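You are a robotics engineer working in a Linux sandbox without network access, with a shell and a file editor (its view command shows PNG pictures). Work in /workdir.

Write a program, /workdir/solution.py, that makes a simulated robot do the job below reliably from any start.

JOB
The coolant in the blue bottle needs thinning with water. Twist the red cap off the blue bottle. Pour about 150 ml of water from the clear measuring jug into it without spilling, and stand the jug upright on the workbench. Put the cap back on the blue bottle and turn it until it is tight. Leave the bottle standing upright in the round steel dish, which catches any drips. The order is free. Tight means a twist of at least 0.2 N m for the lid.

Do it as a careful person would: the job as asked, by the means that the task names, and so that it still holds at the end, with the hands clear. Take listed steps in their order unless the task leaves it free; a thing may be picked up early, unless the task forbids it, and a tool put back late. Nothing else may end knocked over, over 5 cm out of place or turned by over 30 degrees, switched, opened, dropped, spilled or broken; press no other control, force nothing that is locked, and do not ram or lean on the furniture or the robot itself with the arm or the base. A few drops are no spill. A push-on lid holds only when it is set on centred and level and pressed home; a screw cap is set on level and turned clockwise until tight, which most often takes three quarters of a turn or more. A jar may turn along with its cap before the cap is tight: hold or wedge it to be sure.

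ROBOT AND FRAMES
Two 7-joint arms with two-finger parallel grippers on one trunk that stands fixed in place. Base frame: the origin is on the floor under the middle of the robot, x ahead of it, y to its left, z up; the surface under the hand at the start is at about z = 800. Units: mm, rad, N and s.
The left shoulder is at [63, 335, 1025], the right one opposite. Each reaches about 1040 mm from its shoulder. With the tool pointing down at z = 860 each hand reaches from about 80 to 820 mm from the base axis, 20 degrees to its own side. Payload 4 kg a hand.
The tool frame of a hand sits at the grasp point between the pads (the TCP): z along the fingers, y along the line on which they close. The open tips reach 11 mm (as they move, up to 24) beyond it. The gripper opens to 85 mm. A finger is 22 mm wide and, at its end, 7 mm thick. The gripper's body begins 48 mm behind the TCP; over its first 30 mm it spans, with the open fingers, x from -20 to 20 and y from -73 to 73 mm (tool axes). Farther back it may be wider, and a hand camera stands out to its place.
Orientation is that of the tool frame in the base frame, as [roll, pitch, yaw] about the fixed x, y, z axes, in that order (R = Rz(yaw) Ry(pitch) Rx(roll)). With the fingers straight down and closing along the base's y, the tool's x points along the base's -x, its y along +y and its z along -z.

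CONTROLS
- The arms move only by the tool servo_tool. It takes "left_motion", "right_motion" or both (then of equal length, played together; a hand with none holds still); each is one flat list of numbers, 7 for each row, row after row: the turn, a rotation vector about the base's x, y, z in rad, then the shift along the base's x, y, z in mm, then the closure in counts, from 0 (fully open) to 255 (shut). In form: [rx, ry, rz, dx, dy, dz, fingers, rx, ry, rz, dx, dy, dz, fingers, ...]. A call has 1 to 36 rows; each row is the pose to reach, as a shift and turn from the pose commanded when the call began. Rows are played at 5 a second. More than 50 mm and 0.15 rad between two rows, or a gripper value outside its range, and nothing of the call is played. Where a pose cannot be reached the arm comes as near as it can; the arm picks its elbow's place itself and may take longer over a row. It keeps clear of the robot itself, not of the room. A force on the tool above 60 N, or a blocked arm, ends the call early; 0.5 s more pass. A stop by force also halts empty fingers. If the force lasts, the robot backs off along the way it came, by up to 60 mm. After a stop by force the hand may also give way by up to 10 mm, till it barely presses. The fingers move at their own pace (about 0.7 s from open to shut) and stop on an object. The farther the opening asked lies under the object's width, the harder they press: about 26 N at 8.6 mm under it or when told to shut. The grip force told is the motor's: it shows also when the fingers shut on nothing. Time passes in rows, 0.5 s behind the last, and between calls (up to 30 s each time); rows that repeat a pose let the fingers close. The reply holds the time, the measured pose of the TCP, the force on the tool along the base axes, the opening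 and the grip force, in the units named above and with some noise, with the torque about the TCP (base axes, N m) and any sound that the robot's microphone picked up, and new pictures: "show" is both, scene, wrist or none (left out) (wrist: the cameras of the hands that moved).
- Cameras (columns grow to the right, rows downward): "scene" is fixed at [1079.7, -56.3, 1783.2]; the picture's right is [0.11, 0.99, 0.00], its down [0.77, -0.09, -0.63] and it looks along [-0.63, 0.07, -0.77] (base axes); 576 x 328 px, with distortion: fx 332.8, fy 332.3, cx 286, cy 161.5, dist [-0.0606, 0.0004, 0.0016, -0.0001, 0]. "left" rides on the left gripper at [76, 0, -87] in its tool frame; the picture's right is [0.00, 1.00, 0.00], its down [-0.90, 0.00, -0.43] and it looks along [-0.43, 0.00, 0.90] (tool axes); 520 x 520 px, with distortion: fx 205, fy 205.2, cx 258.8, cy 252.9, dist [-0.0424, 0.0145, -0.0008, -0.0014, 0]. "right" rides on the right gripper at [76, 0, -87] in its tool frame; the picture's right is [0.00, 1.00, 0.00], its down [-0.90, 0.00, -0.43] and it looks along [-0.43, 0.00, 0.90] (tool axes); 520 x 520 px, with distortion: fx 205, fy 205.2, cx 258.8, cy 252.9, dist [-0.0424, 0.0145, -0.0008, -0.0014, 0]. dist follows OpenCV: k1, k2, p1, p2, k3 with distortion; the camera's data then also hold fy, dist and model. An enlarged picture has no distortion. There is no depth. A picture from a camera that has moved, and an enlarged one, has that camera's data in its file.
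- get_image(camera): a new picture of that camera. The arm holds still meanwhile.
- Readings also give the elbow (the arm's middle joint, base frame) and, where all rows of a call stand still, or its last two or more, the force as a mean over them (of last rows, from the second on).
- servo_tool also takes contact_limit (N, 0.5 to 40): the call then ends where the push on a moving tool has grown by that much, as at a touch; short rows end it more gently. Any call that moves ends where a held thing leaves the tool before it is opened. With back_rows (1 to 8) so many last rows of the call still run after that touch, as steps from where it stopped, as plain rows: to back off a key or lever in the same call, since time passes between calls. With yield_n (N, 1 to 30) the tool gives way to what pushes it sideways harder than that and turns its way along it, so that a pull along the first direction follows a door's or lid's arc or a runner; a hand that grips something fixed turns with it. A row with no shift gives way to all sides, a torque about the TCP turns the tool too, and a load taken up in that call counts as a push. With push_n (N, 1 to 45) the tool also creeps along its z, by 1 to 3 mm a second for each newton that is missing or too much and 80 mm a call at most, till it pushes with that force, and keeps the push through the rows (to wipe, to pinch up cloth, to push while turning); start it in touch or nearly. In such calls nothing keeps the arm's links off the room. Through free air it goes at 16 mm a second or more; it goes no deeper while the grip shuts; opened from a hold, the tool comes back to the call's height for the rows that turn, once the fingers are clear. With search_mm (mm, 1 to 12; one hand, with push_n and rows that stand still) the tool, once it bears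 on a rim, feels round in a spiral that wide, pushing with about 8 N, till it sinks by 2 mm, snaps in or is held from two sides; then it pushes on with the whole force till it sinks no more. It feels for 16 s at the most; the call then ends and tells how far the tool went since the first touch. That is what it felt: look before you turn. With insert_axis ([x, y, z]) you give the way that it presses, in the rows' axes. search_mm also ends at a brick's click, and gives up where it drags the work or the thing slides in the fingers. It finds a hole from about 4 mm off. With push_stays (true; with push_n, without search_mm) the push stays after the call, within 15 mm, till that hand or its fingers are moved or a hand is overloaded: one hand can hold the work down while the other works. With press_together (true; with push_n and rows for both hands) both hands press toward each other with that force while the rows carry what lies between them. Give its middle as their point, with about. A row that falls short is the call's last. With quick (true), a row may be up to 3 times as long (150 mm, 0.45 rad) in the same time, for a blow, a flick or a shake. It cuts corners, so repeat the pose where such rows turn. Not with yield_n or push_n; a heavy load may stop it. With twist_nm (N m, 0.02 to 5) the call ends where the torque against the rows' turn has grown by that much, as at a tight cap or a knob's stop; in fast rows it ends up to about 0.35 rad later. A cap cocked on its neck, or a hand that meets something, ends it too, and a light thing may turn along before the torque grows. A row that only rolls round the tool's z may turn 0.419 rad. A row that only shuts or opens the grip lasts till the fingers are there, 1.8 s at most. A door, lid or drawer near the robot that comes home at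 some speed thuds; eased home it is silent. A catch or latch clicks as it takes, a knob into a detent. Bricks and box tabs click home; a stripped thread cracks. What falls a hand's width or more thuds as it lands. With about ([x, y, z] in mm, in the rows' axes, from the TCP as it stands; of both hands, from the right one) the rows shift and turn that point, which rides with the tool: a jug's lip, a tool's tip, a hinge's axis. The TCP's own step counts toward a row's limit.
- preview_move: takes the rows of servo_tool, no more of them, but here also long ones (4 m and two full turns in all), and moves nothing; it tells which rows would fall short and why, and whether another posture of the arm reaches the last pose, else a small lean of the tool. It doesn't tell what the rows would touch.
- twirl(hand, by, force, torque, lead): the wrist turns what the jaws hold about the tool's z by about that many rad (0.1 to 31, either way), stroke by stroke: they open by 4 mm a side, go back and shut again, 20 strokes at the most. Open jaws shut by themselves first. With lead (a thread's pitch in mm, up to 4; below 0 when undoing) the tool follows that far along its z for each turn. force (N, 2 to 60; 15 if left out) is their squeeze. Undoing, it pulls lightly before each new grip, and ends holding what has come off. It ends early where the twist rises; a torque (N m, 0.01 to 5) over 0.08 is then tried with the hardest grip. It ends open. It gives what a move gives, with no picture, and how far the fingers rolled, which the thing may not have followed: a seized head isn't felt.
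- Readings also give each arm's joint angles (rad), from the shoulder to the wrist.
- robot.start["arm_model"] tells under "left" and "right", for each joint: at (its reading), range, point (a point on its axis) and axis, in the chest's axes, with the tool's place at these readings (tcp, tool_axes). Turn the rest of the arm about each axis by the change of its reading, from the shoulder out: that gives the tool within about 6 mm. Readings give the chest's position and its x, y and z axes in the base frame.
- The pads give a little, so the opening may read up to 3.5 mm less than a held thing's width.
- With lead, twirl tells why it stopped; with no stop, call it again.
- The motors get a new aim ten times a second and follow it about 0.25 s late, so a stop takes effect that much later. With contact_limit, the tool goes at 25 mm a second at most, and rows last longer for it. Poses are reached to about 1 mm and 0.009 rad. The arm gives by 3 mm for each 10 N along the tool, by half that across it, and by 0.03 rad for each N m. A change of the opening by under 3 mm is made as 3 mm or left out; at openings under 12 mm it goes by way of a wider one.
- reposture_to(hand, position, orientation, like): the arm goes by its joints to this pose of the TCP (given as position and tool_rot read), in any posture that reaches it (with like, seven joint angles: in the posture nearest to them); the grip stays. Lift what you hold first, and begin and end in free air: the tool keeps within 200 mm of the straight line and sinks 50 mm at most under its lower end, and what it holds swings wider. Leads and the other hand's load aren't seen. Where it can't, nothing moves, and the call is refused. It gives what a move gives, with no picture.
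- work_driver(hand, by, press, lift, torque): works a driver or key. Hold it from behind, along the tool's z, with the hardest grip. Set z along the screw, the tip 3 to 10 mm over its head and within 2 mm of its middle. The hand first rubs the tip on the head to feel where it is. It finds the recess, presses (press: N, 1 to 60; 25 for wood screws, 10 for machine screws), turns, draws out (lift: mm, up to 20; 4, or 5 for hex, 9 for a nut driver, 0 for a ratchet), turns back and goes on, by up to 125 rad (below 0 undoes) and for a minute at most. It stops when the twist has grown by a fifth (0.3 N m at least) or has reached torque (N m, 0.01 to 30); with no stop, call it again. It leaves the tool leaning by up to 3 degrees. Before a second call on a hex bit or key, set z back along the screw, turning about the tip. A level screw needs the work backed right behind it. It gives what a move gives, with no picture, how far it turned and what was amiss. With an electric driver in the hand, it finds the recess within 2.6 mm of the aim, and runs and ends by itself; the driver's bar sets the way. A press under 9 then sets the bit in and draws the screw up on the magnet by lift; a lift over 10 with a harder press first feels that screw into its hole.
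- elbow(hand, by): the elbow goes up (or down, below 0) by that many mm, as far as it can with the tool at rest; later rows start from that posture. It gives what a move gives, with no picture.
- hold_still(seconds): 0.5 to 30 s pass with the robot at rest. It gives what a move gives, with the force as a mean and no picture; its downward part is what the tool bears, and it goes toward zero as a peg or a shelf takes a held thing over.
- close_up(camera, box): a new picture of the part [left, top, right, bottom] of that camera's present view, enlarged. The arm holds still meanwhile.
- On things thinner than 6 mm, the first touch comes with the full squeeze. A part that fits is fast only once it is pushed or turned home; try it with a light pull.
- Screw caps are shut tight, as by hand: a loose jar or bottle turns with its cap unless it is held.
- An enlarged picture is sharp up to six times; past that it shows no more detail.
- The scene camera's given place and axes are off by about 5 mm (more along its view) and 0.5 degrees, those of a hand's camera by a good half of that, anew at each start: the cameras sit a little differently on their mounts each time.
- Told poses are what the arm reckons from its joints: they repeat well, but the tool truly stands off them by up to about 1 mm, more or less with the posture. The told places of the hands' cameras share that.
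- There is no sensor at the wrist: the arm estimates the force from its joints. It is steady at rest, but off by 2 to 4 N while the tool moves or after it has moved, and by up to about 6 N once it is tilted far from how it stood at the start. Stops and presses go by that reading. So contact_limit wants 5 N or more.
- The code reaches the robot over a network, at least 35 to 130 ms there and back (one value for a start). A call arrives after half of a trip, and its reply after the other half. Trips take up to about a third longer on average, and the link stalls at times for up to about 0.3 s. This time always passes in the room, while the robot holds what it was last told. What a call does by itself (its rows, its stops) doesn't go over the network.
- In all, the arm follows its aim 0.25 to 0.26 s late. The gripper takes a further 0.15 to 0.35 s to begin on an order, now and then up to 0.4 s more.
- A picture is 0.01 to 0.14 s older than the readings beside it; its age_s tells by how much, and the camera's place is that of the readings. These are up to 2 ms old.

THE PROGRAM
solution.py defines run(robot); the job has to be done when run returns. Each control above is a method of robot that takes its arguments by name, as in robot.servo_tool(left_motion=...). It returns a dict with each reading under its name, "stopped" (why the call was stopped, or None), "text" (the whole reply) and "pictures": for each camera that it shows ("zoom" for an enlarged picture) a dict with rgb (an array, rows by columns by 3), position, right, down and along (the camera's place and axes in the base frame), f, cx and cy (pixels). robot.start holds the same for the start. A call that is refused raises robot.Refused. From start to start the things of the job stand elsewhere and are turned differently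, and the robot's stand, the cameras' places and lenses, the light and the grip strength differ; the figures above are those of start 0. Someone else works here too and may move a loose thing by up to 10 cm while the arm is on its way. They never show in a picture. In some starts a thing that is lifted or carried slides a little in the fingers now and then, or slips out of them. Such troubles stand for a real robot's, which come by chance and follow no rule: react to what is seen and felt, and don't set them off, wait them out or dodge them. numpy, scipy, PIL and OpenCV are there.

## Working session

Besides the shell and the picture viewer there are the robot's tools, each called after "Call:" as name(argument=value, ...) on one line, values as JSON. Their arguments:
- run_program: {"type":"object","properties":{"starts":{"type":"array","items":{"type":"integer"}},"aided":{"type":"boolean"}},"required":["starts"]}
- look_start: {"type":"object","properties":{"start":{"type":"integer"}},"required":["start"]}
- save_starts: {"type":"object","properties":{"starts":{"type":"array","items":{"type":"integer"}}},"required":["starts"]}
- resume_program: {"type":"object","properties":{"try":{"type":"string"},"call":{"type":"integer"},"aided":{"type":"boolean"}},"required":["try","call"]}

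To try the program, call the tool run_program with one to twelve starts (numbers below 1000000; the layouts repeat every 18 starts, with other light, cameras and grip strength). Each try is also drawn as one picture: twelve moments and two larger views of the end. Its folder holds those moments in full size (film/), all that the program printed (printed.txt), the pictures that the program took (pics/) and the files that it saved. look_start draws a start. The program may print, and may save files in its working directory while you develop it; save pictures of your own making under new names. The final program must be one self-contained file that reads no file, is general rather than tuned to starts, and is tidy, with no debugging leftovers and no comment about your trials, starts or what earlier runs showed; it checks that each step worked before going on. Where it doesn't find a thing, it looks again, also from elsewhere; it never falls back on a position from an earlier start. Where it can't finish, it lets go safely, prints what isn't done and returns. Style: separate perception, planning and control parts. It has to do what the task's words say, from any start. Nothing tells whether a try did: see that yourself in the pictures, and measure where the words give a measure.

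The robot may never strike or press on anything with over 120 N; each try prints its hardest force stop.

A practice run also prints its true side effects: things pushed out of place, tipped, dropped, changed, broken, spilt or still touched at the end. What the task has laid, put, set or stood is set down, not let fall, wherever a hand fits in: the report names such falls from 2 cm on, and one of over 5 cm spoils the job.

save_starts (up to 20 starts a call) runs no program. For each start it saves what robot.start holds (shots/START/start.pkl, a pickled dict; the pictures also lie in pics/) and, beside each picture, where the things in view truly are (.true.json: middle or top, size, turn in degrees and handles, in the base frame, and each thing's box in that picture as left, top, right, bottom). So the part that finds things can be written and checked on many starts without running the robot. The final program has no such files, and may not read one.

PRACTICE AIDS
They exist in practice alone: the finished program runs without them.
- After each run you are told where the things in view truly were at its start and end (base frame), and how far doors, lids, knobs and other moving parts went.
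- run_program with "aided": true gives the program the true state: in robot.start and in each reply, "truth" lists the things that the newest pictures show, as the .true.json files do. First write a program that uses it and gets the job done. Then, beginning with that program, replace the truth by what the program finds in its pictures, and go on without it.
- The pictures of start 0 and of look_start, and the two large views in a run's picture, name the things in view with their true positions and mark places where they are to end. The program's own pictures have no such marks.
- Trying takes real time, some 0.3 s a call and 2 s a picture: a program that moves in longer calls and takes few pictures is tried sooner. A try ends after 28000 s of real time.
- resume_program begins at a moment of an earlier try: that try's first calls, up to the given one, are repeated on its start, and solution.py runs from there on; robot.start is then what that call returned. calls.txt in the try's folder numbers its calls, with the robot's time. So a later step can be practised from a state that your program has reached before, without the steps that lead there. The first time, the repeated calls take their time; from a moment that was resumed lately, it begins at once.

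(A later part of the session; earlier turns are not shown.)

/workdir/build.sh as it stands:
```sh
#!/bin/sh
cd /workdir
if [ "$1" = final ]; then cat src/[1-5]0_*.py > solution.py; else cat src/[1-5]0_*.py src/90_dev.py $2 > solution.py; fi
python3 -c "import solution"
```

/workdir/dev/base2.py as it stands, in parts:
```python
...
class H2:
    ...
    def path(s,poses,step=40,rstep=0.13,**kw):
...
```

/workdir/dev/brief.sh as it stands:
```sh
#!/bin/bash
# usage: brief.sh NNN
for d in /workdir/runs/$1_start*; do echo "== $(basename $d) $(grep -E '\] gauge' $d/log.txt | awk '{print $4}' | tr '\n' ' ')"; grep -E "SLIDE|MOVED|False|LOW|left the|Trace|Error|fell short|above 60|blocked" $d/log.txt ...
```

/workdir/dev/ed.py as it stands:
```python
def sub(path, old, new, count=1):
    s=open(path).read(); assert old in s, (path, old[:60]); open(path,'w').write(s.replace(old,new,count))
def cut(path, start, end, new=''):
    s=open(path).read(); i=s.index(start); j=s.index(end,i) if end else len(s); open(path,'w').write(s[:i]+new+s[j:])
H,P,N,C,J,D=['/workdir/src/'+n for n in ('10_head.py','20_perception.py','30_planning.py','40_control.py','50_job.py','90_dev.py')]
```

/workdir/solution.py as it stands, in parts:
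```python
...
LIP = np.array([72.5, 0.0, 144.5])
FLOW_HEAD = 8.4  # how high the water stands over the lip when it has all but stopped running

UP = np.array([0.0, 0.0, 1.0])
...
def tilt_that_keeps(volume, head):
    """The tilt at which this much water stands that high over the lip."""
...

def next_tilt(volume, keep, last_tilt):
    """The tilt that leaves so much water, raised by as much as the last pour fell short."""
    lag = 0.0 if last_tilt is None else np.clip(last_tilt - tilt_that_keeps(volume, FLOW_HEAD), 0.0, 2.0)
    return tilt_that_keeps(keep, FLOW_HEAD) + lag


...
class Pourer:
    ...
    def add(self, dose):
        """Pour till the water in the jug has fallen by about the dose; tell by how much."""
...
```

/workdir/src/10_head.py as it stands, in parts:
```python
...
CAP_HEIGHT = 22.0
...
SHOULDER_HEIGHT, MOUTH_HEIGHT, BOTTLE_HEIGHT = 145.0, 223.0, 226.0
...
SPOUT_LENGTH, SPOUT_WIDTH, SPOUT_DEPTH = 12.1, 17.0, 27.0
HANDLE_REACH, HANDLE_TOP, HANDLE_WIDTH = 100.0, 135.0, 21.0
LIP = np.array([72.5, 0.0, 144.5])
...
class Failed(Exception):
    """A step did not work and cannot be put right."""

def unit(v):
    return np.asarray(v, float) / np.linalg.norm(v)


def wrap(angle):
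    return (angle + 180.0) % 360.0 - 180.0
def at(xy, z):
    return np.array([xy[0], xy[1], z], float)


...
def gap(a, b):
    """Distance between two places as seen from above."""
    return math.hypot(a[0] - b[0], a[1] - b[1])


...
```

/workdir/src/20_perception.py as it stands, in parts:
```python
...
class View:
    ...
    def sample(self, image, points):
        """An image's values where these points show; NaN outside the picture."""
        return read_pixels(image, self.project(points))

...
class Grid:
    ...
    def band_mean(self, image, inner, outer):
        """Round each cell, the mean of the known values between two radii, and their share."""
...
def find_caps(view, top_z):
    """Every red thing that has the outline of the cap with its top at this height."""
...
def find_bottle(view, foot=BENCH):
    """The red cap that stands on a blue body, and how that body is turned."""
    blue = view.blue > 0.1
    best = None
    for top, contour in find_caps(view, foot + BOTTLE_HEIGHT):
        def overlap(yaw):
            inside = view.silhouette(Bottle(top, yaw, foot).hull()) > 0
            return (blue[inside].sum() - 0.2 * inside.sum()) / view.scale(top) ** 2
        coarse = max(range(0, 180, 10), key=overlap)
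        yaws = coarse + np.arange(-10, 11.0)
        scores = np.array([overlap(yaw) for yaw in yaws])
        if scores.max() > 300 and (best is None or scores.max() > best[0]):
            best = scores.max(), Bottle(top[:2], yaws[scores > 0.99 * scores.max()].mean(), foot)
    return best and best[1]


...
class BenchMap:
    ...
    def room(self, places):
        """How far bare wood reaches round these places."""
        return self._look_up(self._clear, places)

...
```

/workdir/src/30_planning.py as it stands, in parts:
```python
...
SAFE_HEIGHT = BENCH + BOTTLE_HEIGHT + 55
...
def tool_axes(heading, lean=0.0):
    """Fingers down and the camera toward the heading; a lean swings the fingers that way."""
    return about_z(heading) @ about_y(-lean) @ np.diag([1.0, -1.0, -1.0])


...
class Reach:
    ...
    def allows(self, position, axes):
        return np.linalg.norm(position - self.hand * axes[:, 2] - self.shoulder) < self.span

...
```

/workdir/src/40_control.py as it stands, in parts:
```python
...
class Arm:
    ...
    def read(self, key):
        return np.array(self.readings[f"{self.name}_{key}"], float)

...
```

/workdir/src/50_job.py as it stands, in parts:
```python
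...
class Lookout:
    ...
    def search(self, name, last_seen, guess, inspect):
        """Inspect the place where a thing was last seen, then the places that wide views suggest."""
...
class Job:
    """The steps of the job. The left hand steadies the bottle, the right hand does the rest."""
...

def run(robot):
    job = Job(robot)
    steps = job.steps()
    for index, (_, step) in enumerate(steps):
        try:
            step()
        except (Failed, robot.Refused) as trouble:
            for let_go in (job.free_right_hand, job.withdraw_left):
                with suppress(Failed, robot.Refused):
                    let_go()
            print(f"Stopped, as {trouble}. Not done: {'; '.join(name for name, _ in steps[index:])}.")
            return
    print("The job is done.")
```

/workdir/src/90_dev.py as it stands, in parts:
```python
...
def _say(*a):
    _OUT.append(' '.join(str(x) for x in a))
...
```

```bash
cd /workdir; dev/brief.sh 034 | cut -c1-150; grep -h -E "\] (cap_on_neck|tighten_cap)" runs/034_*/log.txt | awk '{$1="";$2=""; print}' | grep -v "cap_on_neck *$" | tr '\n' ';' | cut -c1-1500
```

```text
== 034_start152 389.2 390.1 228.9 
  SLIDE [89 t204] measuring jug [ 0.9 -0.1  4.6] 53 49.1 let_run<pour<add
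[92 t215] pour False 
  SLIDE [99 t232] measuring jug [-0.5  1.3  7. ] 48 48.3 pour<add<pour_water
  SLIDE [114 t272] measuring jug [-0.4  0.2  3.7] 0 48.1 move<carry<put_back
== 034_start153 370.5 203.8 
  SLIDE [61 t149] lid [ 0.2 -0.4 -4.9] 1 38.8 sweep<travel<park_cap
== 034_start154 340.3 196.8 
  [23 t39] servo_tool move<carry_bottle<bring_bottle | stopped in row 1 (right hand): the held thing left the tool; the commanded pose is now the meas
  MOVED [23 t39] lid [ 399.  -96. 1016.] [ 382. -100. 1016.] 0 hand [ 384.6  -99.1 1051.9] move<carry_bottle<bring_bottle
  SLIDE [99 t212] measuring jug [2.  0.  9.8] 51 48.1 pour<add<pour_water
  SLIDE [109 t244] measuring jug [-0.   0.5  3.5] 2 47.5 pour<add<pour_water
  SLIDE [119 t262] measuring jug [-0.2  0.7  5.3] 2 45.1 move<lower<put_back
== 034_start155 356.0 202.6 
  SLIDE [94 t227] measuring jug [1.5 0.8 8. ] 2 48.8 move<carry<gauge
== 034_start156 369.8 227.9 
  [79 t171] servo_tool move<carry<present | stopped in row 12 (right hand): the held thing left the tool; the commanded pose is now the measured one  
  SLIDE [94 t204] measuring jug [1.4 0.4 3.3] 1 49.1 move<carry<gauge
  SLIDE [104 t231] measuring jug [ 0.9 -0.5  3.5] 55 48.3 pour<add<pour_water
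[106 t240] pour False 
  SLIDE [114 t256] measuring jug [0.5 1.2 3.6] 1 48.1 turn<put_back<stand_jug
  SLIDE [138 t295] lid [-0.5  0.7 -3.8] 0 39.2 feel<seat_cap<recap
== 034_start157 388.7 231.4 
== 034_start158 361.7 205.2 
== 034_start159 328.7 172.7 
  MOVED [118 t287] steel parts dish [ 701. -160.  821.] [ 738. -211.  821.] 0 hand [581.2 -77.8 869. ] move<take_cap<fetch_cap
  MOVED [120 t288] steel parts dish [ 738. -211.  821.] [ 757. -237.  821.] 0 hand [580.4 -78.  857. ] move<take_cap<fetch_cap
== 034_start160 384.6 229.0 
== 034_start161 387.6 387.3 389.0 225.4 
  SLIDE [92 t215] measuring jug [ 0.5 -0.   3.9] 54 49.1 let_run<pour<add
  SLIDE [95 t227] measuring jug [-0.4  1.   8. ] 4 48.8 pour<add<pour_water
[95 t227] pour False 
  SLIDE [137 t332] measuring jug [0.4 0.4 6.2] 2 49.1 pour<add<pour_water
  SLIDE [144 t343] measuring jug [0.2 0.9 6.3] 1 48.8 move<carry<put_back
  [190 t448] servo_tool move<carry_bottle<carry_to_dish | stopped in row 4 (right hand): the held thing left the tool; the commanded pose is now the m
[195 t453] in_dish False ([492.0, 27.0, 1015.0], -48.0, 0) ([492.0, 27.0, 911.0], 84.0, 0)
== 034_start162 311.1 149.0 
== 034_start163 293.5 142.4 
  SLIDE [103 t256] measuring jug [0.1 0.8 5.1] 2 48.8 turn<put_back<stand_jug
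  [148 t355] servo_tool move<carry_bottle<carry_to_dish | stopped in row 8 (right hand): the held thing left the tool; the commanded pose is now the m
[153 t360] in_dish False ([521.0, 18.0, 1015.0], -21.0, 0) ([521.0, 18.0, 911.0], 78.0, 0)
  [165 t374] servo_tool move<carry_bottle<carry_to_dish | stopped in row 5 (right hand): the held thing left the tool; the commanded pose is now the m
[170 t380] in_dish False ([517.0, 12.0, 1015.0], -16.0, 0) ([517.0, 12.0, 911.0], 83.0, 0)
  [183 t397] servo_tool move<carry_bottle<carry_to_dish | stopped in row 10 (right hand): the held thing left the tool; the commanded pose is now the 
[188 t402] in_dish False ([565.0, 33.0, 1015.0], -18.0, 0) ([565.0, 33.0, 911.0], 81.0, 0)
  cap_on_neck [-0.3 0.4 0. ] 0.5;  tighten_cap True;  cap_on_neck [-0.3 0.1 0.1] 0.0;  tighten_cap True;  cap_on_neck [ 0.1 0.7 -0.2] 0.4;  tighten_cap True;  cap_on_neck [ 0. -0.2 0. ] 0.2;  tighten_cap True;  cap_on_neck [-0.5 -0.1 -0. ] 0.2;  tighten_cap True;  cap_on_neck [-0.3 0.2 -0.2] 0.1;  tighten_cap True;  cap_on_neck [ 0.1 0.4 -0. ] 0.1;  tighten_cap True;  cap_on_neck [-0. 0.5 -0.5] 0.1;  tighten_cap True;  cap_on_neck [-0.9 -0.4 -0.1] 0.3;  tighten_cap True;  cap_on_neck [-0.9 0.5 -0.2] 0.1;  tighten_cap True;  cap_on_neck [ 0.1 0.6 -0.1] 0.2;  tighten_cap True;  cap_on_neck [-0.1 0.1 0.1] 0.1;  tighten_cap True;
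```

```bash
cd /workdir && sed -n '/grasp_side/,/add /p' runs/034_start153/log.txt | cut -c1-170; python3 - <<'EOF'
import glob,re,numpy as np
rows=[]
for f in sorted(glob.glob('runs/023_*/log.txt')+glob.glob('runs/03[014]_*/log.txt')):
    L=open(f).read().split('\n'); vol=None; last=None; n=0
    ev=[l for l in L if re.search(r'\] (gauge|pour|measure_hold|take) ',l)]
    g=[float(l.split()[3]) for l in ev if '] gauge' in l and len(l.split())>3]
    pours=[i for i,l in enumerate(ev) if '] pour True' in l or '] pour ' in l and 'False' not in l]
    if not pours: continue
    i=pours[0]; mh=ev[i-1]
    m=re.search(r'hold \[(.*?)\] pitch (\S+) w(\S+) tilt (\S+) z (\S+) err \[(.*?)\] T(\S+)',mh)
    before=[float(l.split()[3]) for l in ev[:i] if '] gauge' in l and len(l.split())>3]
    after=[float(l.split()[3]) for l in ev[i:] if '] gauge' in l and len(l.split())>3]
    if not after or not m: continue
    nxt=[l for l in ev[i:] if 'measure_hold' in l][0]; m2=re.search(r'hold \[(.*?)\] pitch (\S+) w(\S+)',nxt)
    print(f[5:17],'full',g[0],'first',round(g[0]-after[0]),'total',round(g[0]-g[-1]),'n',len(pours),'hold',m[1],'pitch',m[2],'tilt',m[4],'T',m[7],'| after',m2 and (m2[1],m2[2]))
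EOF
```

```text
[50 t87] grasp_side True err [ 1.  -0.2] -1.0 ([481.0, 21.0, 912.0], -94.0, 0) 56.8 Lmount [-0.4 -0.1 -3.7]
  [57 t134] twirl twirl<uncap | it has come off its thread and is still held ['fingers rolled: -6.301', 'strokes: 4'] R [481.4, 20.4, 1036.3] 38.8
  SLIDE [57 t134] coolant bottle [0.1 0.1 8.8] 0 38.8 twirl<uncap
  SLIDE [61 t149] lid [ 0.2 -0.4 -4.9] 1 38.8 sweep<travel<park_cap
  [63 t157] servo_tool feel<lower<park_cap | touch  R [412.4, -119.9, 822.6] 38.8
[65 t160] park_cap  
[66 t160] cap_on_neck  
[66 t160] uncap  
[72 t171] locate_jug  err [-0.3  0.2] -0.1 s0.98 ([390.0, -370.0, 872.0], -25.0, 0)
[75 t177] confirm_jug True 
[78 t183] take  
[84 t198] measure_hold True hold [0.1 0.  2.1] pitch 0.0 w49.6 tilt 0.1 z 153 err [ 1.9 -0.2 -1.5] T0
[84 t198] gauge 370.5 
[86 t206] measure_hold True hold [0.4 0.  3. ] pitch -0.3 w49.6 tilt 47.5 z 203 err [ 1.5  0.5 -2.2] T48
[95 t238] pour True 
[98 t241] measure_hold True hold [0.4 0.  2.5] pitch 0.0 w49.6 tilt 0.6 z 154 err [ 1.4  0.1 -1.4] T1
[101 t245] measure_hold True hold [0.6 0.  2.9] pitch -0.2 w49.6 tilt 0.3 z 171 err [ 1.3 -0.1 -1.2] T1
[101 t245] gauge 203.8 
[101 t245] add 166.7 
023_start108 full 341.3 first 156 total 156 n 1 hold -0.1  0.   8.  pitch 2.5 tilt 51.6 T 51 | after ('0.6 0.  8.8', '2.7')
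023_start109 full 372.4 first 151 total 151 n 1 hold -0.4  0.   0.5 pitch -0.2 tilt 47.6 T 47 | after ('-0.2  0.   1. ', '-0.1')
023_start110 full 357.7 first 167 total 167 n 1 hold -0.8  0.   4.4 pitch 0.8 tilt 47.5 T 47 | after ('-1.4  0.   6.5', '2.2')
023_start111 full 396.6 first 158 total 158 n 1 hold 0.7 0.  0.2 pitch 0.1 tilt 46.7 T 46 | after ('0.8 0.  0.6', '0.1')
023_start112 full 309.5 first 152 total 152 n 1 hold 0.2 0.  1.5 pitch -0.6 tilt 50.7 T 51 | after ('1.  0.  1.9', '-0.5')
023_start113 full 297.5 first 153 total 153 n 1 hold 0.5 0.  3.6 pitch 1.2 tilt 52.0 T 52 | after ('1.  0.  4.1', '1.7')
023_start114 full 336.6 first 142 total 142 n 1 hold 0.4 0.  2.1 pitch 1.1 tilt 49.3 T 49 | after ('-0.6  0.   2.6', '1.0')
023_start115 full 300.0 first -1 total 144 n 2 hold 0.4 0.  8.7 pitch 2.2 tilt 51.2 T 50 | after ('-0.1  0.  10.3', '4.6')
023_start116 full 332.2 first 156 total 156 n 1 hold 0.4 0.  7.4 pitch 2.4 tilt 49.4 T 49 | after ('1.7 0.  7.2', '2.4')
023_start117 full 314.8 first 143 total 143 n 1 hold 0.7 0.  2.6 pitch 0.1 tilt 50.1 T 50 | after ('0.3 0.  3.1', '0.4')
023_start118 full 344.5 first 151 total 151 n 1 hold -0.5  0.   1.6 pitch -0.9 tilt 48.8 T 49 | after ('-1.2  0.   2. ', '-0.4')
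023_start119 full 338.0 first 156 total 156 n 1 hold -0.2  0.   2.1 pitch -0.6 tilt 49.0 T 49 | after ('-0.8  0.   7.1', '1.1')
030_start126 full 295.6 first 139 total 139 n 1 hold -1.   0.   7.5 pitch 1.7 tilt 50.8 T 50 | after ('-1.2  0.   7.6', '2.3')
030_start127 full 308.2 first 142 total 142 n 1 hold -0.5  0.   5.9 pitch 1.8 tilt 50.3 T 50 | after ('-0.6  0.   6. ', '2.0')
030_start129 full 355.2 first 143 total 143 n 1 hold -0.1  0.   7.2 pitch 2.8 tilt 48.5 T 48 | after ('0.2 0.  7.5', '2.7')
030_start130 full 386.5 first 162 total 162 n 1 hold 0.5 0.  1.8 pitch -0.1 tilt 47.5 T 47 | after ('-0.5  0.  10.3', '3.9')
030_start132 full 295.8 first 146 total 146 n 1 hold -0.6  0.   4.1 pitch 2.6 tilt 50.9 T 51 | after ('-1.2  0.  10.6', '2.7')
030_start133 full 306.0 first 152 total 152 n 1 hold 0.8 0.  6.  pitch 0.8 tilt 50.3 T 50 | after ('1.4 0.  3.3', '0.8')
030_start134 full 347.9 first 154 total 154 n 1 hold 0.6 0.  1.1 pitch -0.4 tilt 49.0 T 49 | after ('1.3 0.  3.6', '-0.1')
030_start136 full 292.0 first 147 total 147 n 1 hold 1.3 0.  2.  pitch -0.1 tilt 51.1 T 51 | after ('1.4 0.  1.3', '-0.1')
030_start137 full 302.3 first 149 total 149 n 1 hold 0.4 0.  1.8 pitch 0.2 tilt 50.5 T 50 | after ('1.6 0.  1.5', '0.6')
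030_start138 full 371.3 first 156 total 156 n 1 hold 0.2 0.  1.2 pitch 0.0 tilt 47.5 T 47 | after (' 3.2  0.  -1.1', '-0.1')
030_start139 full 338.1 first 159 total 159 n 1 hold 0.9 0.  2.6 pitch 0.0 tilt 49.0 T 49 | after ('0.9 0.  2.6', '0.0')
030_start140 full 285.3 first 142 total 142 n 1 hold 0.9 0.  5.5 pitch 1.0 tilt 51.6 T 52 | after ('1.6 0.  4.3', '0.9')
031_start142 full 328.3 first 149 total 149 n 1 hold -0.2  0.   0.3 pitch -0.2 tilt 49.5 T 49 | after ('-1.3  0.   0.3', '0.2')
031_start143 full 320.3 first 144 total 144 n 1 hold 0.2 0.  0.1 pitch 0.6 tilt 50.2 T 50 | after ('0.3 0.  0.3', '0.8')
031_start144 full 370.6 first 162 total 162 n 1 hold -0.2  0.   2.  pitch -0.2 tilt 47.8 T 48 | after ('-0.   0.   2.6', '-0.1')
031_start145 full 283.7 first 148 total 148 n 1 hold 0.3 0.  0.5 pitch -0.1 tilt 51.9 T 52 | after ('-0.6  0.   1.1', '0.1')
031_start146 full 302.3 first 152 total 152 n 1 hold 0.  0.  2.4 pitch 0.1 tilt 50.3 T 50 | after ('-0.8  0.   2.3', '0.5')
031_start147 full 355.9 first 151 total 151 n 1 hold -0.4  0.   7.3 pitch 3.4 tilt 51.3 T 51 | after ('-0.7  0.   8.9', '3.3')
031_start148 full 346.8 first 157 total 157 n 1 hold 1.  0.  2.4 pitch -0.4 tilt 48.9 T 49 | after ('-1.3  0.   2.8', '-0.2')
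031_start149 full 292.7 first 145 total 145 n 1 hold 1.7 0.  0.9 pitch -0.5 tilt 50.6 T 51 | after ('1.9 0.  3.1', '-0.1')
031_start150 full 335.2 first 147 total 147 n 1 hold 1.4 0.  0.7 pitch 0.3 tilt 49.4 T 49 | after ('1. 0. 0.', '0.3')
031_start151 full 360.9 first 166 total 166 n 1 hold 0.6 0.  2.2 pitch -0.4 tilt 47.8 T 48 | after ('1.  0.  1.2', '-0.2')
034_start152 full 389.2 first 160 total 160 n 1 hold -0.4  0.   7.9 pitch 3.5 tilt 48.4 T 48 | after ('1.4 0.  8. ', '3.7')
034_start153 full 370.5 first 167 total 167 n 1 hold 0.4 0.  3.  pitch -0.3 tilt 47.5 T 48 | after ('0.4 0.  2.5', '0.0')
034_start154 full 340.3 first 144 total 144 n 1 hold -0.8  0.   7.  pitch 2.9 tilt 51.6 T 51 | after ('-1.1  0.  10.5', '4.3')
034_start155 full 356.0 first 153 total 153 n 1 hold 0.2 0.  1.9 pitch -0.3 tilt 48.3 T 48 | after ('-0.6  0.   9.1', '2.6')
034_start157 full 388.7 first 157 total 157 n 1 hold 0.3 0.  2.9 pitch -0.2 tilt 47.0 T 47 | after ('1.  0.  2.5', '-0.0')
034_start158 full 361.7 first 156 total 156 n 1 hold 0.6 0.  1.6 pitch 0.0 tilt 48.1 T 48 | after ('0.3 0.  0.5', '0.1')
034_start159 full 328.7 first 156 total 156 n 1 hold -0.4  0.   2.1 pitch 0.1 tilt 49.4 T 49 | after ('-1.1  0.   2.5', '0.3')
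034_start160 full 384.6 first 156 total 156 n 1 hold -0.6  0.   1.5 pitch -0.6 tilt 47.4 T 47 | after ('-0.2  0.   1. ', '-0.6')
034_start161 full 387.6 first 162 total 162 n 1 hold 0.4 0.  2.9 pitch -0.3 tilt 46.8 T 47 | after ('-0.   0.   6.6', '1.5')
034_start162 full 311.1 first 162 total 162 n 1 hold 0.7 0.  1.  pitch -0.4 tilt 50.3 T 50 | after ('2.3 0.  2.3', '-0.1')
034_start163 full 293.5 first 151 total 151 n 1 hold 0.2 0.  2.7 pitch -0.2 tilt 51.1 T 51 | after ('-0.  0.  3.', '0.0')
```

```bash
cd /workdir && cat > dev/t35.py <<'EOF'
import glob,re,sys,numpy as np
sys.path.insert(0,'/workdir')
from solution import *
from scipy.optimize import brentq
R=[]
for f in sorted(glob.glob('runs/023_*/log.txt')+glob.glob('runs/03[014]_*/log.txt')):
    L=open(f).read().split('\n')
    ev=[l for l in L if re.search(r'\] (gauge|pour) ',l)]
    g=[float(l.split()[3]) for l in ev if '] gauge' in l and len(l.split())>3]
    pours=[l for l in ev if '] pour ' in l and 'False' not in l]
    if len(pours)!=1 or 'False' in ev[-2]: continue
    tilt=tilt_that_keeps(g[0]-150,8.4); kept=g[-1]
    R.append((g[0],kept,tilt,brentq(lambda h:tilt_that_keeps(kept,h)-tilt,0,20)))
R=np.array(R); print(len(R),'poured',(R[:,0]-R[:,1]).mean(),(R[:,0]-R[:,1]).std())
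for name,x in (('keep',R[:,0]-150),('tilt',R[:,2])):
    p=np.polyfit(x,R[:,3],1); print(name,p,'res',np.std(R[:,3]-np.polyval(p,x)),x.min(),x.max(),np.polyval(p,[x.min(),x.max()]))
print(R[:,3].mean(),R[:,3].std())
EOF
python3 dev/t35.py; cat dev/exp12.py
```

```text
44 poured 152.75227272727275 7.173609736589562
keep [-0.01265244 10.52149117] res 0.5494863494032544 133.7 246.60000000000002 [8.82985937 7.40139842]
tilt [ 0.22820411 -6.88381271] res 0.5493444727387975 62.72237205100213 68.97618828115105 [7.42969067 8.85683726]
8.15378751878368 0.6871779552865063

def _exp(robot):
    job = Job(robot); R = job.right
    job.steady_bottle(); job.uncap(); job.pour_water()
    p = job.pourer
    lip = at(p.site.gauge, 1060) + about_z(180) @ LIP * [1, 1, 0] + [0, -40, 0]
    R.follow([p.hold.pouring(lip + 45 * max(0, 1 - t / 40) * UP, t) for t in np.linspace(0, 105, 15)], speed=60, spin=10)
    R.wait(10)
_run = _exp
```

```bash
cd /workdir/dev && python3 - <<'EOF'
from ed import *
sub(H, "FLOW_HEAD = 8.4  # how high the water stands over the lip when it has all but stopped running\n", "")
sub(N, '''def next_tilt(volume, keep, last_tilt):
    """The tilt that leaves so much water, raised by as much as the last pour fell short."""
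    lag = 0.0 if last_tilt is None else np.clip(last_tilt - tilt_that_keeps(volume, FLOW_HEAD), 0.0, 2.0)
    return tilt_that_keeps(keep, FLOW_HEAD) + lag
''', '''def tilt_that_leaves(volume):
    """The tilt at which the water has all but stopped running when this much is left."""
    return tilt_that_keeps(volume, head=10.5 - 0.0126 * volume)


def next_tilt(volume, keep, last_tilt):
    """The tilt that leaves so much water, raised by as much as the last pour fell short."""
    lag = 0.0 if last_tilt is None else np.clip(last_tilt - tilt_that_leaves(volume), 0.0, 2.0)
    return tilt_that_leaves(keep) + lag
''')
EOF
cd /workdir && grep -n FLOW_HEAD src/*; ./build.sh final && cat > dev/unused.py <<'EOF'
import ast,re,collections
src=open('/workdir/solution.py').read(); t=ast.parse(src)
defs=set()
for n in ast.walk(t):
    if isinstance(n,(ast.FunctionDef,ast.ClassDef)): defs.add(n.name)
    if isinstance(n,ast.Name) and isinstance(n.ctx,ast.Store): defs.add(n.id)
    if isinstance(n,ast.Attribute) and isinstance(n.ctx,ast.Store): defs.add(n.attr)
    if isinstance(n,ast.alias): defs.add(n.asname or n.name)
loads=collections.Counter()
for n in ast.walk(t):
    if isinstance(n,ast.Name) and isinstance(n.ctx,ast.Load): loads[n.id]+=1
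    if isinstance(n,ast.Attribute) and isinstance(n.ctx,ast.Load): loads[n.attr]+=1
print('unused',[d for d in defs if not loads[d]])
for f in ast.walk(t):
    if isinstance(f,ast.FunctionDef):
        st={n.id for n in ast.walk(f) if isinstance(n,ast.Name) and isinstance(n.ctx,ast.Store)}|{a.arg for a in f.args.args}
        ld={n.id for n in ast.walk(f) if isinstance(n,ast.Name) and isinstance(n.ctx,ast.Load)}
        if st-ld-{'_','self'}: print(f.name,st-ld-{'_'})
print('long',[(i+1,len(l)) for i,l in enumerate(src.split('\n')) if len(l)>120], 'lines',src.count('\n'))
EOF
python3 dev/unused.py
```

```text
unused ['__init__', 'HANDLE_WIDTH', 'unit', 'run', '_']
find_bottle {'contour'}
long [(114, 124), (416, 123), (489, 121), (541, 122), (602, 127), (774, 121)] lines 1665
```

```bash
cd /workdir && for n in 114 416 489 541 602 774; do sed -n ${n}p solution.py; done; cat dev/exp14.py | head -40
```

```text
    profile = [(17.3, 0.0), (18.6, -0.7), *np.linspace((19.1, -2.0), (19.5, -19.0), 16), (20.0, -20.5), (19.7, -CAP_HEIGHT)]
    ridges = [view.sample(image, points) - np.maximum(view.sample(image, points - side), view.sample(image, points + side))
        fit = least_squares(lambda x: np.r_[weight * (terms @ x - shift), x[2]], np.zeros(3), loss="cauchy", f_scale=0.7)
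            motion = max((np.array([x, 0, z, 0, math.radians(turn), 0]) for x, z, turn in product(*ranges)), key=contrast)
            dark = cv2.morphologyEx(np.uint8(light < grid.band_mean(light, 10, 30)[0] - 0.25), cv2.MORPH_OPEN, np.ones((2, 2)))
        if bench.room(spot[None])[0] > 50 and right.allows(at(spot, SAFE_HEIGHT), tool_axes(0)) and right.allows(*shown):

_ONCE = {}
def _nth(key, n=1):
    _ONCE[key] = _ONCE.get(key, 0) + 1
    hit = _ONCE[key] == n
    if hit: _say('  INJECT', key)
    return hit
def _patch(cls, name, f):
    old = getattr(cls, name); setattr(cls, name, lambda self, *a, **k: f(old, self, *a, **k))
def _a(old, self, *a):
    if _nth('A'): self.bottle.place = self.bottle.place + [-45, 55]
    return old(self, *a)
_patch(Job, 'take_bottle', _a)
def _b(old, self, top, slack=12):
    if slack == 6 and _nth('B', 3): return None
    return old(self, top, slack)
_patch(Lookout, 'confirm_cap', _b)
def _c(old, self):
    r = old(self)
    if 'take' in _caller() and _nth('C'): r.place = r.place + [60, 60]
    return r
_patch(Lookout, 'locate_jug', _c)
def _d(old, self, volume, end, most):
    return old(self, volume, end - (1.8 if _nth('D') else 0), most)
_patch(Pourer, 'pour', _d)
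def _f(old, self):
    r = old(self)
    return False if _nth('F') else r
_patch(Job, 'tighten_cap', _f)
def _g(old, self):
    if _nth('G'): self.lookout.cap = self.lookout.cap + [-30, -90]
    return old(self)
_patch(Job, 'fetch_cap', _g)
def _h(old, self, *a):
    if _nth('H'): self.lookout.dish = self.lookout.dish + [-10, -75]
    return old(self, *a)
_patch(Job, 'carry_to_dish', _h)
def _i(old, self):
    r = old(self); return False if _nth('I') else r
_patch(Lookout, 'confirm_dish', _i)
```

```bash
cd /workdir/dev && python3 - <<'EOF'
from ed import *
sub(H, "HANDLE_REACH, HANDLE_TOP, HANDLE_WIDTH = 100.0, 135.0, 21.0", "HANDLE_REACH, HANDLE_TOP = 100.0, 135.0")
sub(H, '''def unit(v):
    return np.asarray(v, float) / np.linalg.norm(v)


''', '')
sub(H, '''    profile = [(17.3, 0.0), (18.6, -0.7), *np.linspace((19.1, -2.0), (19.5, -19.0), 16), (20.0, -20.5), (19.7, -CAP_HEIGHT)]
''', '''    wall = np.linspace((19.1, -2.0), (19.5, -19.0), 16)
    profile = [(17.3, 0.0), (18.6, -0.7), *wall, (20.0, -20.5), (19.7, -CAP_HEIGHT)]
''')
sub(P, "    for top, contour in find_caps(view, foot + BOTTLE_HEIGHT):", "    for top, _ in find_caps(view, foot + BOTTLE_HEIGHT):")
sub(P, '''    ridges = [view.sample(image, points) - np.maximum(view.sample(image, points - side), view.sample(image, points + side))
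              for image in (view.haze, 0.3 * view.light)]
    return np.nan_to_num(np.maximum(*ridges))
''', '''
    def ridge(image):
        beside = np.maximum(view.sample(image, points - side), view.sample(image, points + side))
        return view.sample(image, points) - beside

    return np.nan_to_num(np.maximum(ridge(view.haze), ridge(0.3 * view.light)))
''')
sub(P, '''        fit = least_squares(lambda x: np.r_[weight * (terms @ x - shift), x[2]], np.zeros(3), loss="cauchy", f_scale=0.7)
''', '''        fit = least_squares(lambda x: np.r_[weight * (terms @ x - shift), x[2]], np.zeros(3),
                            loss="cauchy", f_scale=0.7)
''')
sub(P, '''            motion = max((np.array([x, 0, z, 0, math.radians(turn), 0]) for x, z, turn in product(*ranges)), key=contrast)
''', '''            motions = [np.array([x, 0, z, 0, math.radians(turn), 0]) for x, z, turn in product(*ranges)]
            motion = max(motions, key=contrast)
''')
sub(P, '''            dark = cv2.morphologyEx(np.uint8(light < grid.band_mean(light, 10, 30)[0] - 0.25), cv2.MORPH_OPEN, np.ones((2, 2)))
''', '''            dark = np.uint8(light < grid.band_mean(light, 10, 30)[0] - 0.25)
            dark = cv2.morphologyEx(dark, cv2.MORPH_OPEN, np.ones((2, 2)))
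''')
sub(N, '''        if bench.room(spot[None])[0] > 50 and right.allows(at(spot, SAFE_HEIGHT), tool_axes(0)) and right.allows(*shown):
''', '''        reached = right.allows(at(spot, SAFE_HEIGHT), tool_axes(0)) and right.allows(*shown)
        if reached and bench.room(spot[None])[0] > 50:
''')
sub(J, '''def run(robot):
    job = Job(robot)
    steps = job.steps()
    for index, (_, step) in enumerate(steps):
        try:
            step()
        except (Failed, robot.Refused) as trouble:
''', '''def run(robot):
    job = Job(robot)
    steps = job.steps()
    for index, (_, step) in enumerate(steps):
        try:
            step()
        except (Failed, robot.Refused, ValueError) as trouble:
''')
EOF
cd /workdir && ./build.sh final && python3 dev/unused.py
cat > dev/exp17.py <<'EOF'

_CASE = {}
def _patch(cls, name, f):
    old = getattr(cls, name); setattr(cls, name, lambda self, *a, **k: f(old, self, *a, **k))
def _after(cls, name, case, when=lambda self, *a, **k: True):
    def f(old, self, *a, **k):
        r = old(self, *a, **k)
        if _CASE.get('c') == case and when(self, *a, **k):
            _CASE['c'] = None; _say('INJECT', case, name); raise Failed('injected ' + name)
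        return r
    _patch(cls, name, f)
_after(Job, 'carry_bottle', 0)
_after(Arm, 'feel', 1, lambda self, *a, **k: k.get('limit') == 10.0)
_after(Pourer, 'gauge', 2)
_after(Pourer, 'let_run', 3)
_after(Job, 'fetch_cap', 4)
_after(Job, 'carry_to_dish', 5)
_run0 = _run
def _run(robot):
    y = _T['coolant bottle']['centre']
    keys = [(523, -48), (576, 27), (480, -99), (429, -159), (412, 47), (433, -13)]
    _CASE['c'] = int(np.argmin([gap(y, k) for k in keys]))
    _run0(robot)
EOF
./build.sh dev dev/exp17.py
```

```text
unused ['_', '__init__', 'run']
long [] lines 1669
```

Call:
run_program(starts=[162,163,152,153,155,156], aided=true)

```text
start 162: the program ran to its end; ended at 44 s after 25 calls; force stops 0; side effects: none; picture: runs/035_start162/film.png
truly, at the start (base frame, mm): coolant bottle middle [523.0, -48.0, 911.0], turned -20.0 degrees; measuring jug middle [412.0, -254.0, 872.0], turned -142.0 degrees; workbench top [733.0, 326.0, 800.0], turned -90.0 degrees; steel parts dish middle [675.0, -120.0, 821.0], turned -90.0 degrees; lid middle [523.0, -48.0, 1015.0], turned -20.0 degrees
truly, at the end (base frame, mm): coolant bottle middle [480.0, 43.0, 911.0], turned -21.0 degrees; measuring jug middle [412.0, -254.0, 872.0], turned -142.0 degrees; workbench top [733.0, 326.0, 800.0], turned -90.0 degrees; steel parts dish middle [675.0, -120.0, 821.0], turned -90.0 degrees; lid middle [480.0, 43.0, 1015.0], turned -21.0 degrees; new pump inlet nut middle [711.0, 93.0, 937.0], turned to -0.0 degrees (shut 0.0, open 360.0); extension bar middle [602.0, 100.0, 807.0], turned 2.0 degrees; new pump middle [800.0, 100.0, 876.0], turned 110.0 degrees; socket middle [719.0, 222.0, 813.0], turned -55.0 degrees; socket middle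 [715.0, 258.0, 813.0], turned -75.0 degrees; spanner middle [625.0, 330.0, 804.0], turned -86.0 degrees; socket middle [719.0, 294.0, 813.0], turned -95.0 degrees
truly, parts that move: new pump inlet nut turns from 0 (shut) to 360 (open) degrees: -0 at the start, -0 to -0 on the way, -0 at the end; new pump soap barb slides from 0 (shut) to 0 (open) mm: 0 at the start, 0 to 0 on the way, 0 at the end
Stopped, as injected carry_bottle. Not done: steady the bottle; take the cap off; pour the water in; stand the jug on the bench; screw the cap on tight; stand the bottle in the dish.

start 163: the program ran to its end; ended at 137 s after 62 calls; force stops 0; side effects: none; picture: runs/035_start163/film.png
truly, at the start (base frame, mm): coolant bottle middle [576.0, 27.0, 911.0], turned 130.0 degrees; measuring jug middle [542.0, -211.0, 872.0], turned 159.0 degrees; workbench top [833.0, 226.0, 800.0], turned -90.0 degrees; steel parts dish middle [775.0, -220.0, 821.0], turned -90.0 degrees; lid middle [576.0, 27.0, 1015.0], turned 130.0 degrees
truly, at the end (base frame, mm): coolant bottle middle [488.0, 41.0, 911.0], turned 83.0 degrees; measuring jug middle [542.0, -211.0, 872.0], turned 159.0 degrees; workbench top [833.0, 226.0, 800.0], turned -90.0 degrees; steel parts dish middle [775.0, -220.0, 821.0], turned -90.0 degrees; lid middle [488.0, 41.0, 1018.0], turned 75.0 degrees; extension bar middle [702.0, 0.0, 807.0], turned 2.0 degrees; new pump inlet nut middle [811.0, -7.0, 937.0], turned to -0.0 degrees (shut 0.0, open 360.0); spanner middle [725.0, 230.0, 804.0], turned -86.0 degrees; socket middle [815.0, 230.0, 813.0], turned -115.0 degrees; socket middle [815.0, 158.0, 813.0], turned -75.0 degrees; socket middle [819.0, 194.0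, 813.0], turned -95.0 degrees; socket middle [819.0, 122.0, 813.0], turned -55.0 degrees
truly, parts that move: new pump inlet nut turns from 0 (shut) to 360 (open) degrees: -0 at the start, -0 to -0 on the way, -0 at the end
Stopped, as injected feel. Not done: take the cap off; pour the water in; stand the jug on the bench; screw the cap on tight; stand the bottle in the dish.

start 152: the program ran to its end; ended at 219 s after 97 calls; force stops 0; side effects: none; picture: runs/035_start152/film.png
truly, at the start (base frame, mm): coolant bottle middle [480.0, -99.0, 911.0], turned -137.0 degrees; measuring jug middle [503.0, -381.0, 872.0], turned 2.0 degrees; workbench top [833.0, 276.0, 800.0], turned -90.0 degrees; steel parts dish middle [709.0, -171.0, 821.0], turned 0.0 degrees; lid middle [480.0, -99.0, 1015.0], turned -137.0 degrees
truly, at the end (base frame, mm): coolant bottle middle [493.0, 43.0, 911.0], turned -95.0 degrees; measuring jug middle [500.0, -379.0, 872.0], turned 1.0 degrees; workbench top [833.0, 276.0, 800.0], turned -90.0 degrees; steel parts dish middle [709.0, -171.0, 821.0], turned 0.0 degrees; pliers middle [722.0, -362.0, 808.0], turned -82.0 degrees; lid middle [593.0, -67.0, 811.0], turned -16.0 degrees; spanner middle [725.0, 280.0, 804.0], turned -86.0 degrees; extension bar middle [702.0, 50.0, 807.0], turned 2.0 degrees; new pump inlet nut middle [811.0, 43.0, 937.0], turned to -0.0 degrees (shut 0.0, open 360.0); socket middle [815.0, 208.0, 813.0], turned -75.0 degrees; socket middle [819.0, 244.0, 813.0], turned -95.0 degrees; socket middle [819.0, 172.0, 813.0], turned -55.0 degrees; socket middle [815.0, 280.0, 813.0], turned -115.0 degrees
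truly, parts that move: new pump inlet nut turns from 0 (shut) to 360 (open) degrees: -0 at the start, -0 to -0 on the way, -0 at the end
Stopped, as injected gauge. Not done: pour the water in; stand the jug on the bench; screw the cap on tight; stand the bottle in the dish.

start 153: the program ran to its end; ended at 250 s after 103 calls; force stops 0; side effects: none; picture: runs/035_start153/film.png
truly, at the start (base frame, mm): coolant bottle middle [429.0, -159.0, 911.0], turned -118.0 degrees; measuring jug middle [390.0, -370.0, 872.0], turned -25.0 degrees; workbench top [733.0, 226.0, 800.0], turned -90.0 degrees; steel parts dish middle [675.0, -220.0, 821.0], turned -90.0 degrees; lid middle [429.0, -159.0, 1015.0], turned -118.0 degrees
truly, at the end (base frame, mm): coolant bottle middle [485.0, 22.0, 911.0], turned -94.0 degrees; measuring jug middle [396.0, -371.0, 872.0], turned -25.0 degrees; workbench top [733.0, 226.0, 800.0], turned -90.0 degrees; steel parts dish middle [675.0, -220.0, 821.0], turned -90.0 degrees; pliers middle [622.0, -412.0, 808.0], turned -82.0 degrees; spanner middle [625.0, 230.0, 804.0], turned -86.0 degrees; lid middle [415.0, -117.0, 811.0], turned -46.0 degrees; new pump inlet nut middle [711.0, -7.0, 937.0], turned to -0.0 degrees (shut 0.0, open 360.0); extension bar middle [602.0, 0.0, 807.0], turned 2.0 degrees; socket middle [715.0, 158.0, 813.0], turned -75.0 degrees; socket middle [719.0, 194.0, 813.0], turned -95.0 degrees; socket middle [715.0, 230.0, 813.0], turned -115.0 degrees; socket middle [719.0, 122.0, 813.0], turned -55.0 degrees; new pump middle [800.0, 0.0, 876.0], turned 110.0 degrees; right washer wheel middle [736.0, 536.0, 953.0], turned to 0.0 degrees (shut 0.0, open 360.0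)
truly, parts that move: new pump inlet nut turns from 0 (shut) to 360 (open) degrees: -0 at the start, -0 to -0 on the way, -0 at the end; right washer wheel turns from 0 (shut) to 360 (open) degrees: 0 at the start, 0 to 0 on the way, 0 at the end
Stopped, as injected let_run. Not done: pour the water in; stand the jug on the bench; screw the cap on tight; stand the bottle in the dish.

start 155: the program ran to its end; ended at 285 s after 128 calls; force stops 0; side effects: none; picture: runs/035_start155/film.png
truly, at the start (base frame, mm): coolant bottle middle [412.0, 47.0, 911.0], turned 35.0 degrees; measuring jug middle [440.0, -214.0, 872.0], turned -84.0 degrees; workbench top [733.0, 226.0, 800.0], turned -90.0 degrees; steel parts dish middle [675.0, -220.0, 821.0], turned -90.0 degrees; lid middle [412.0, 47.0, 1015.0], turned 35.0 degrees
truly, at the end (base frame, mm): coolant bottle middle [469.0, 89.0, 911.0], turned 84.0 degrees; measuring jug middle [442.0, -215.0, 872.0], turned -82.0 degrees; workbench top [733.0, 226.0, 800.0], turned -90.0 degrees; steel parts dish middle [675.0, -220.0, 821.0], turned -90.0 degrees; lid middle [389.0, -63.0, 811.0], turned 5.0 degrees; extension bar middle [602.0, 0.0, 807.0], turned 2.0 degrees; spanner middle [625.0, 230.0, 804.0], turned -86.0 degrees; new pump inlet nut middle [711.0, -7.0, 937.0], turned to -0.0 degrees (shut 0.0, open 360.0); socket middle [715.0, 230.0, 813.0], turned -115.0 degrees; socket middle [719.0, 194.0, 813.0], turned -95.0 degrees; socket middle [715.0, 158.0, 813.0], turned -75.0 degrees; socket middle [719.0, 122.0, 813.0], turned -55.0 degrees; right washer wheel middle [736.0, 536.0, 953.0], turned to 0.0 degrees (shut 0.0, open 360.0); new pump middle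 [800.0, 0.0, 876.0], turned 110.0 degrees; pliers middle [622.0, -412.0, 808.0], turned -82.0 degrees
truly, parts that move: new pump inlet nut turns from 0 (shut) to 360 (open) degrees: -0 at the start, -0 to -0 on the way, -0 at the end; right washer wheel turns from 0 (shut) to 360 (open) degrees: 0 at the start, 0 to 0 on the way, 0 at the end
Poured about 148 ml.
Stopped, as injected fetch_cap. Not done: screw the cap on tight; stand the bottle in the dish.

start 156: the program ran to its end; ended at 451 s after 203 calls; force stops 0; side effects: none; picture: runs/035_start156/film.png
truly, at the start (base frame, mm): coolant bottle middle [433.0, -13.0, 911.0], turned 70.0 degrees; measuring jug middle [479.0, -304.0, 872.0], turned -119.0 degrees; workbench top [783.0, 276.0, 800.0], turned -90.0 degrees; steel parts dish middle [725.0, -170.0, 821.0], turned -90.0 degrees; lid middle [433.0, -13.0, 1015.0], turned 70.0 degrees
truly, at the end (base frame, mm): coolant bottle middle [724.0, -169.0, 925.0], turned 85.0 degrees; measuring jug middle [480.0, -311.0, 872.0], turned -117.0 degrees; workbench top [783.0, 276.0, 800.0], turned -90.0 degrees; steel parts dish middle [725.0, -170.0, 821.0], turned -90.0 degrees; lid middle [724.0, -169.0, 1029.0], turned -56.0 degrees; new pump inlet nut middle [761.0, 43.0, 937.0], turned to -0.0 degrees (shut 0.0, open 360.0); new pump soap barb middle [853.0, -35.0, 880.0], slid to 0.0 (shut 0.0, open 0.0); new pump middle [850.0, 50.0, 876.0], turned 110.0 degrees; pliers middle [672.0, -362.0, 808.0], turned -82.0 degrees; extension bar middle [652.0, 50.0, 807.0], turned 2.0 degrees; funnel middle [970.0, -180.0, 862.0], turned -60.0 degrees; spanner middle [675.0, 280.0, 804.0], turned -86.0 degrees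; socket middle [765.0, 208.0, 813.0], turned -75.0 degrees; socket middle [769.0, 172.0, 813.0], turned -55.0 degrees; socket middle [769.0, 244.0, 813.0], turned -95.0 degrees; socket middle [765.0, 280.0, 813.0], turned -115.0 degrees
truly, parts that move: new pump inlet nut turns from 0 (shut) to 360 (open) degrees: -0 at the start, -0 to -0 on the way, -0 at the end; new pump soap barb slides from 0 (shut) to 0 (open) mm: 0 at the start, 0 to 0 on the way, 0 at the end
Poured about 155 ml.
Stopped, as injected carry_to_dish. Not done: stand the bottle in the dish.
```

```bash
cd /workdir && ./build.sh final && cp solution.py dev/final_v1.py && grep -n -i -E "truth|open\(|pickle|start [0-9]|trial" solution.py; md5sum solution.py
```

```text
08f16b5406bafbca078ed0eb536b9bca  solution.py
```

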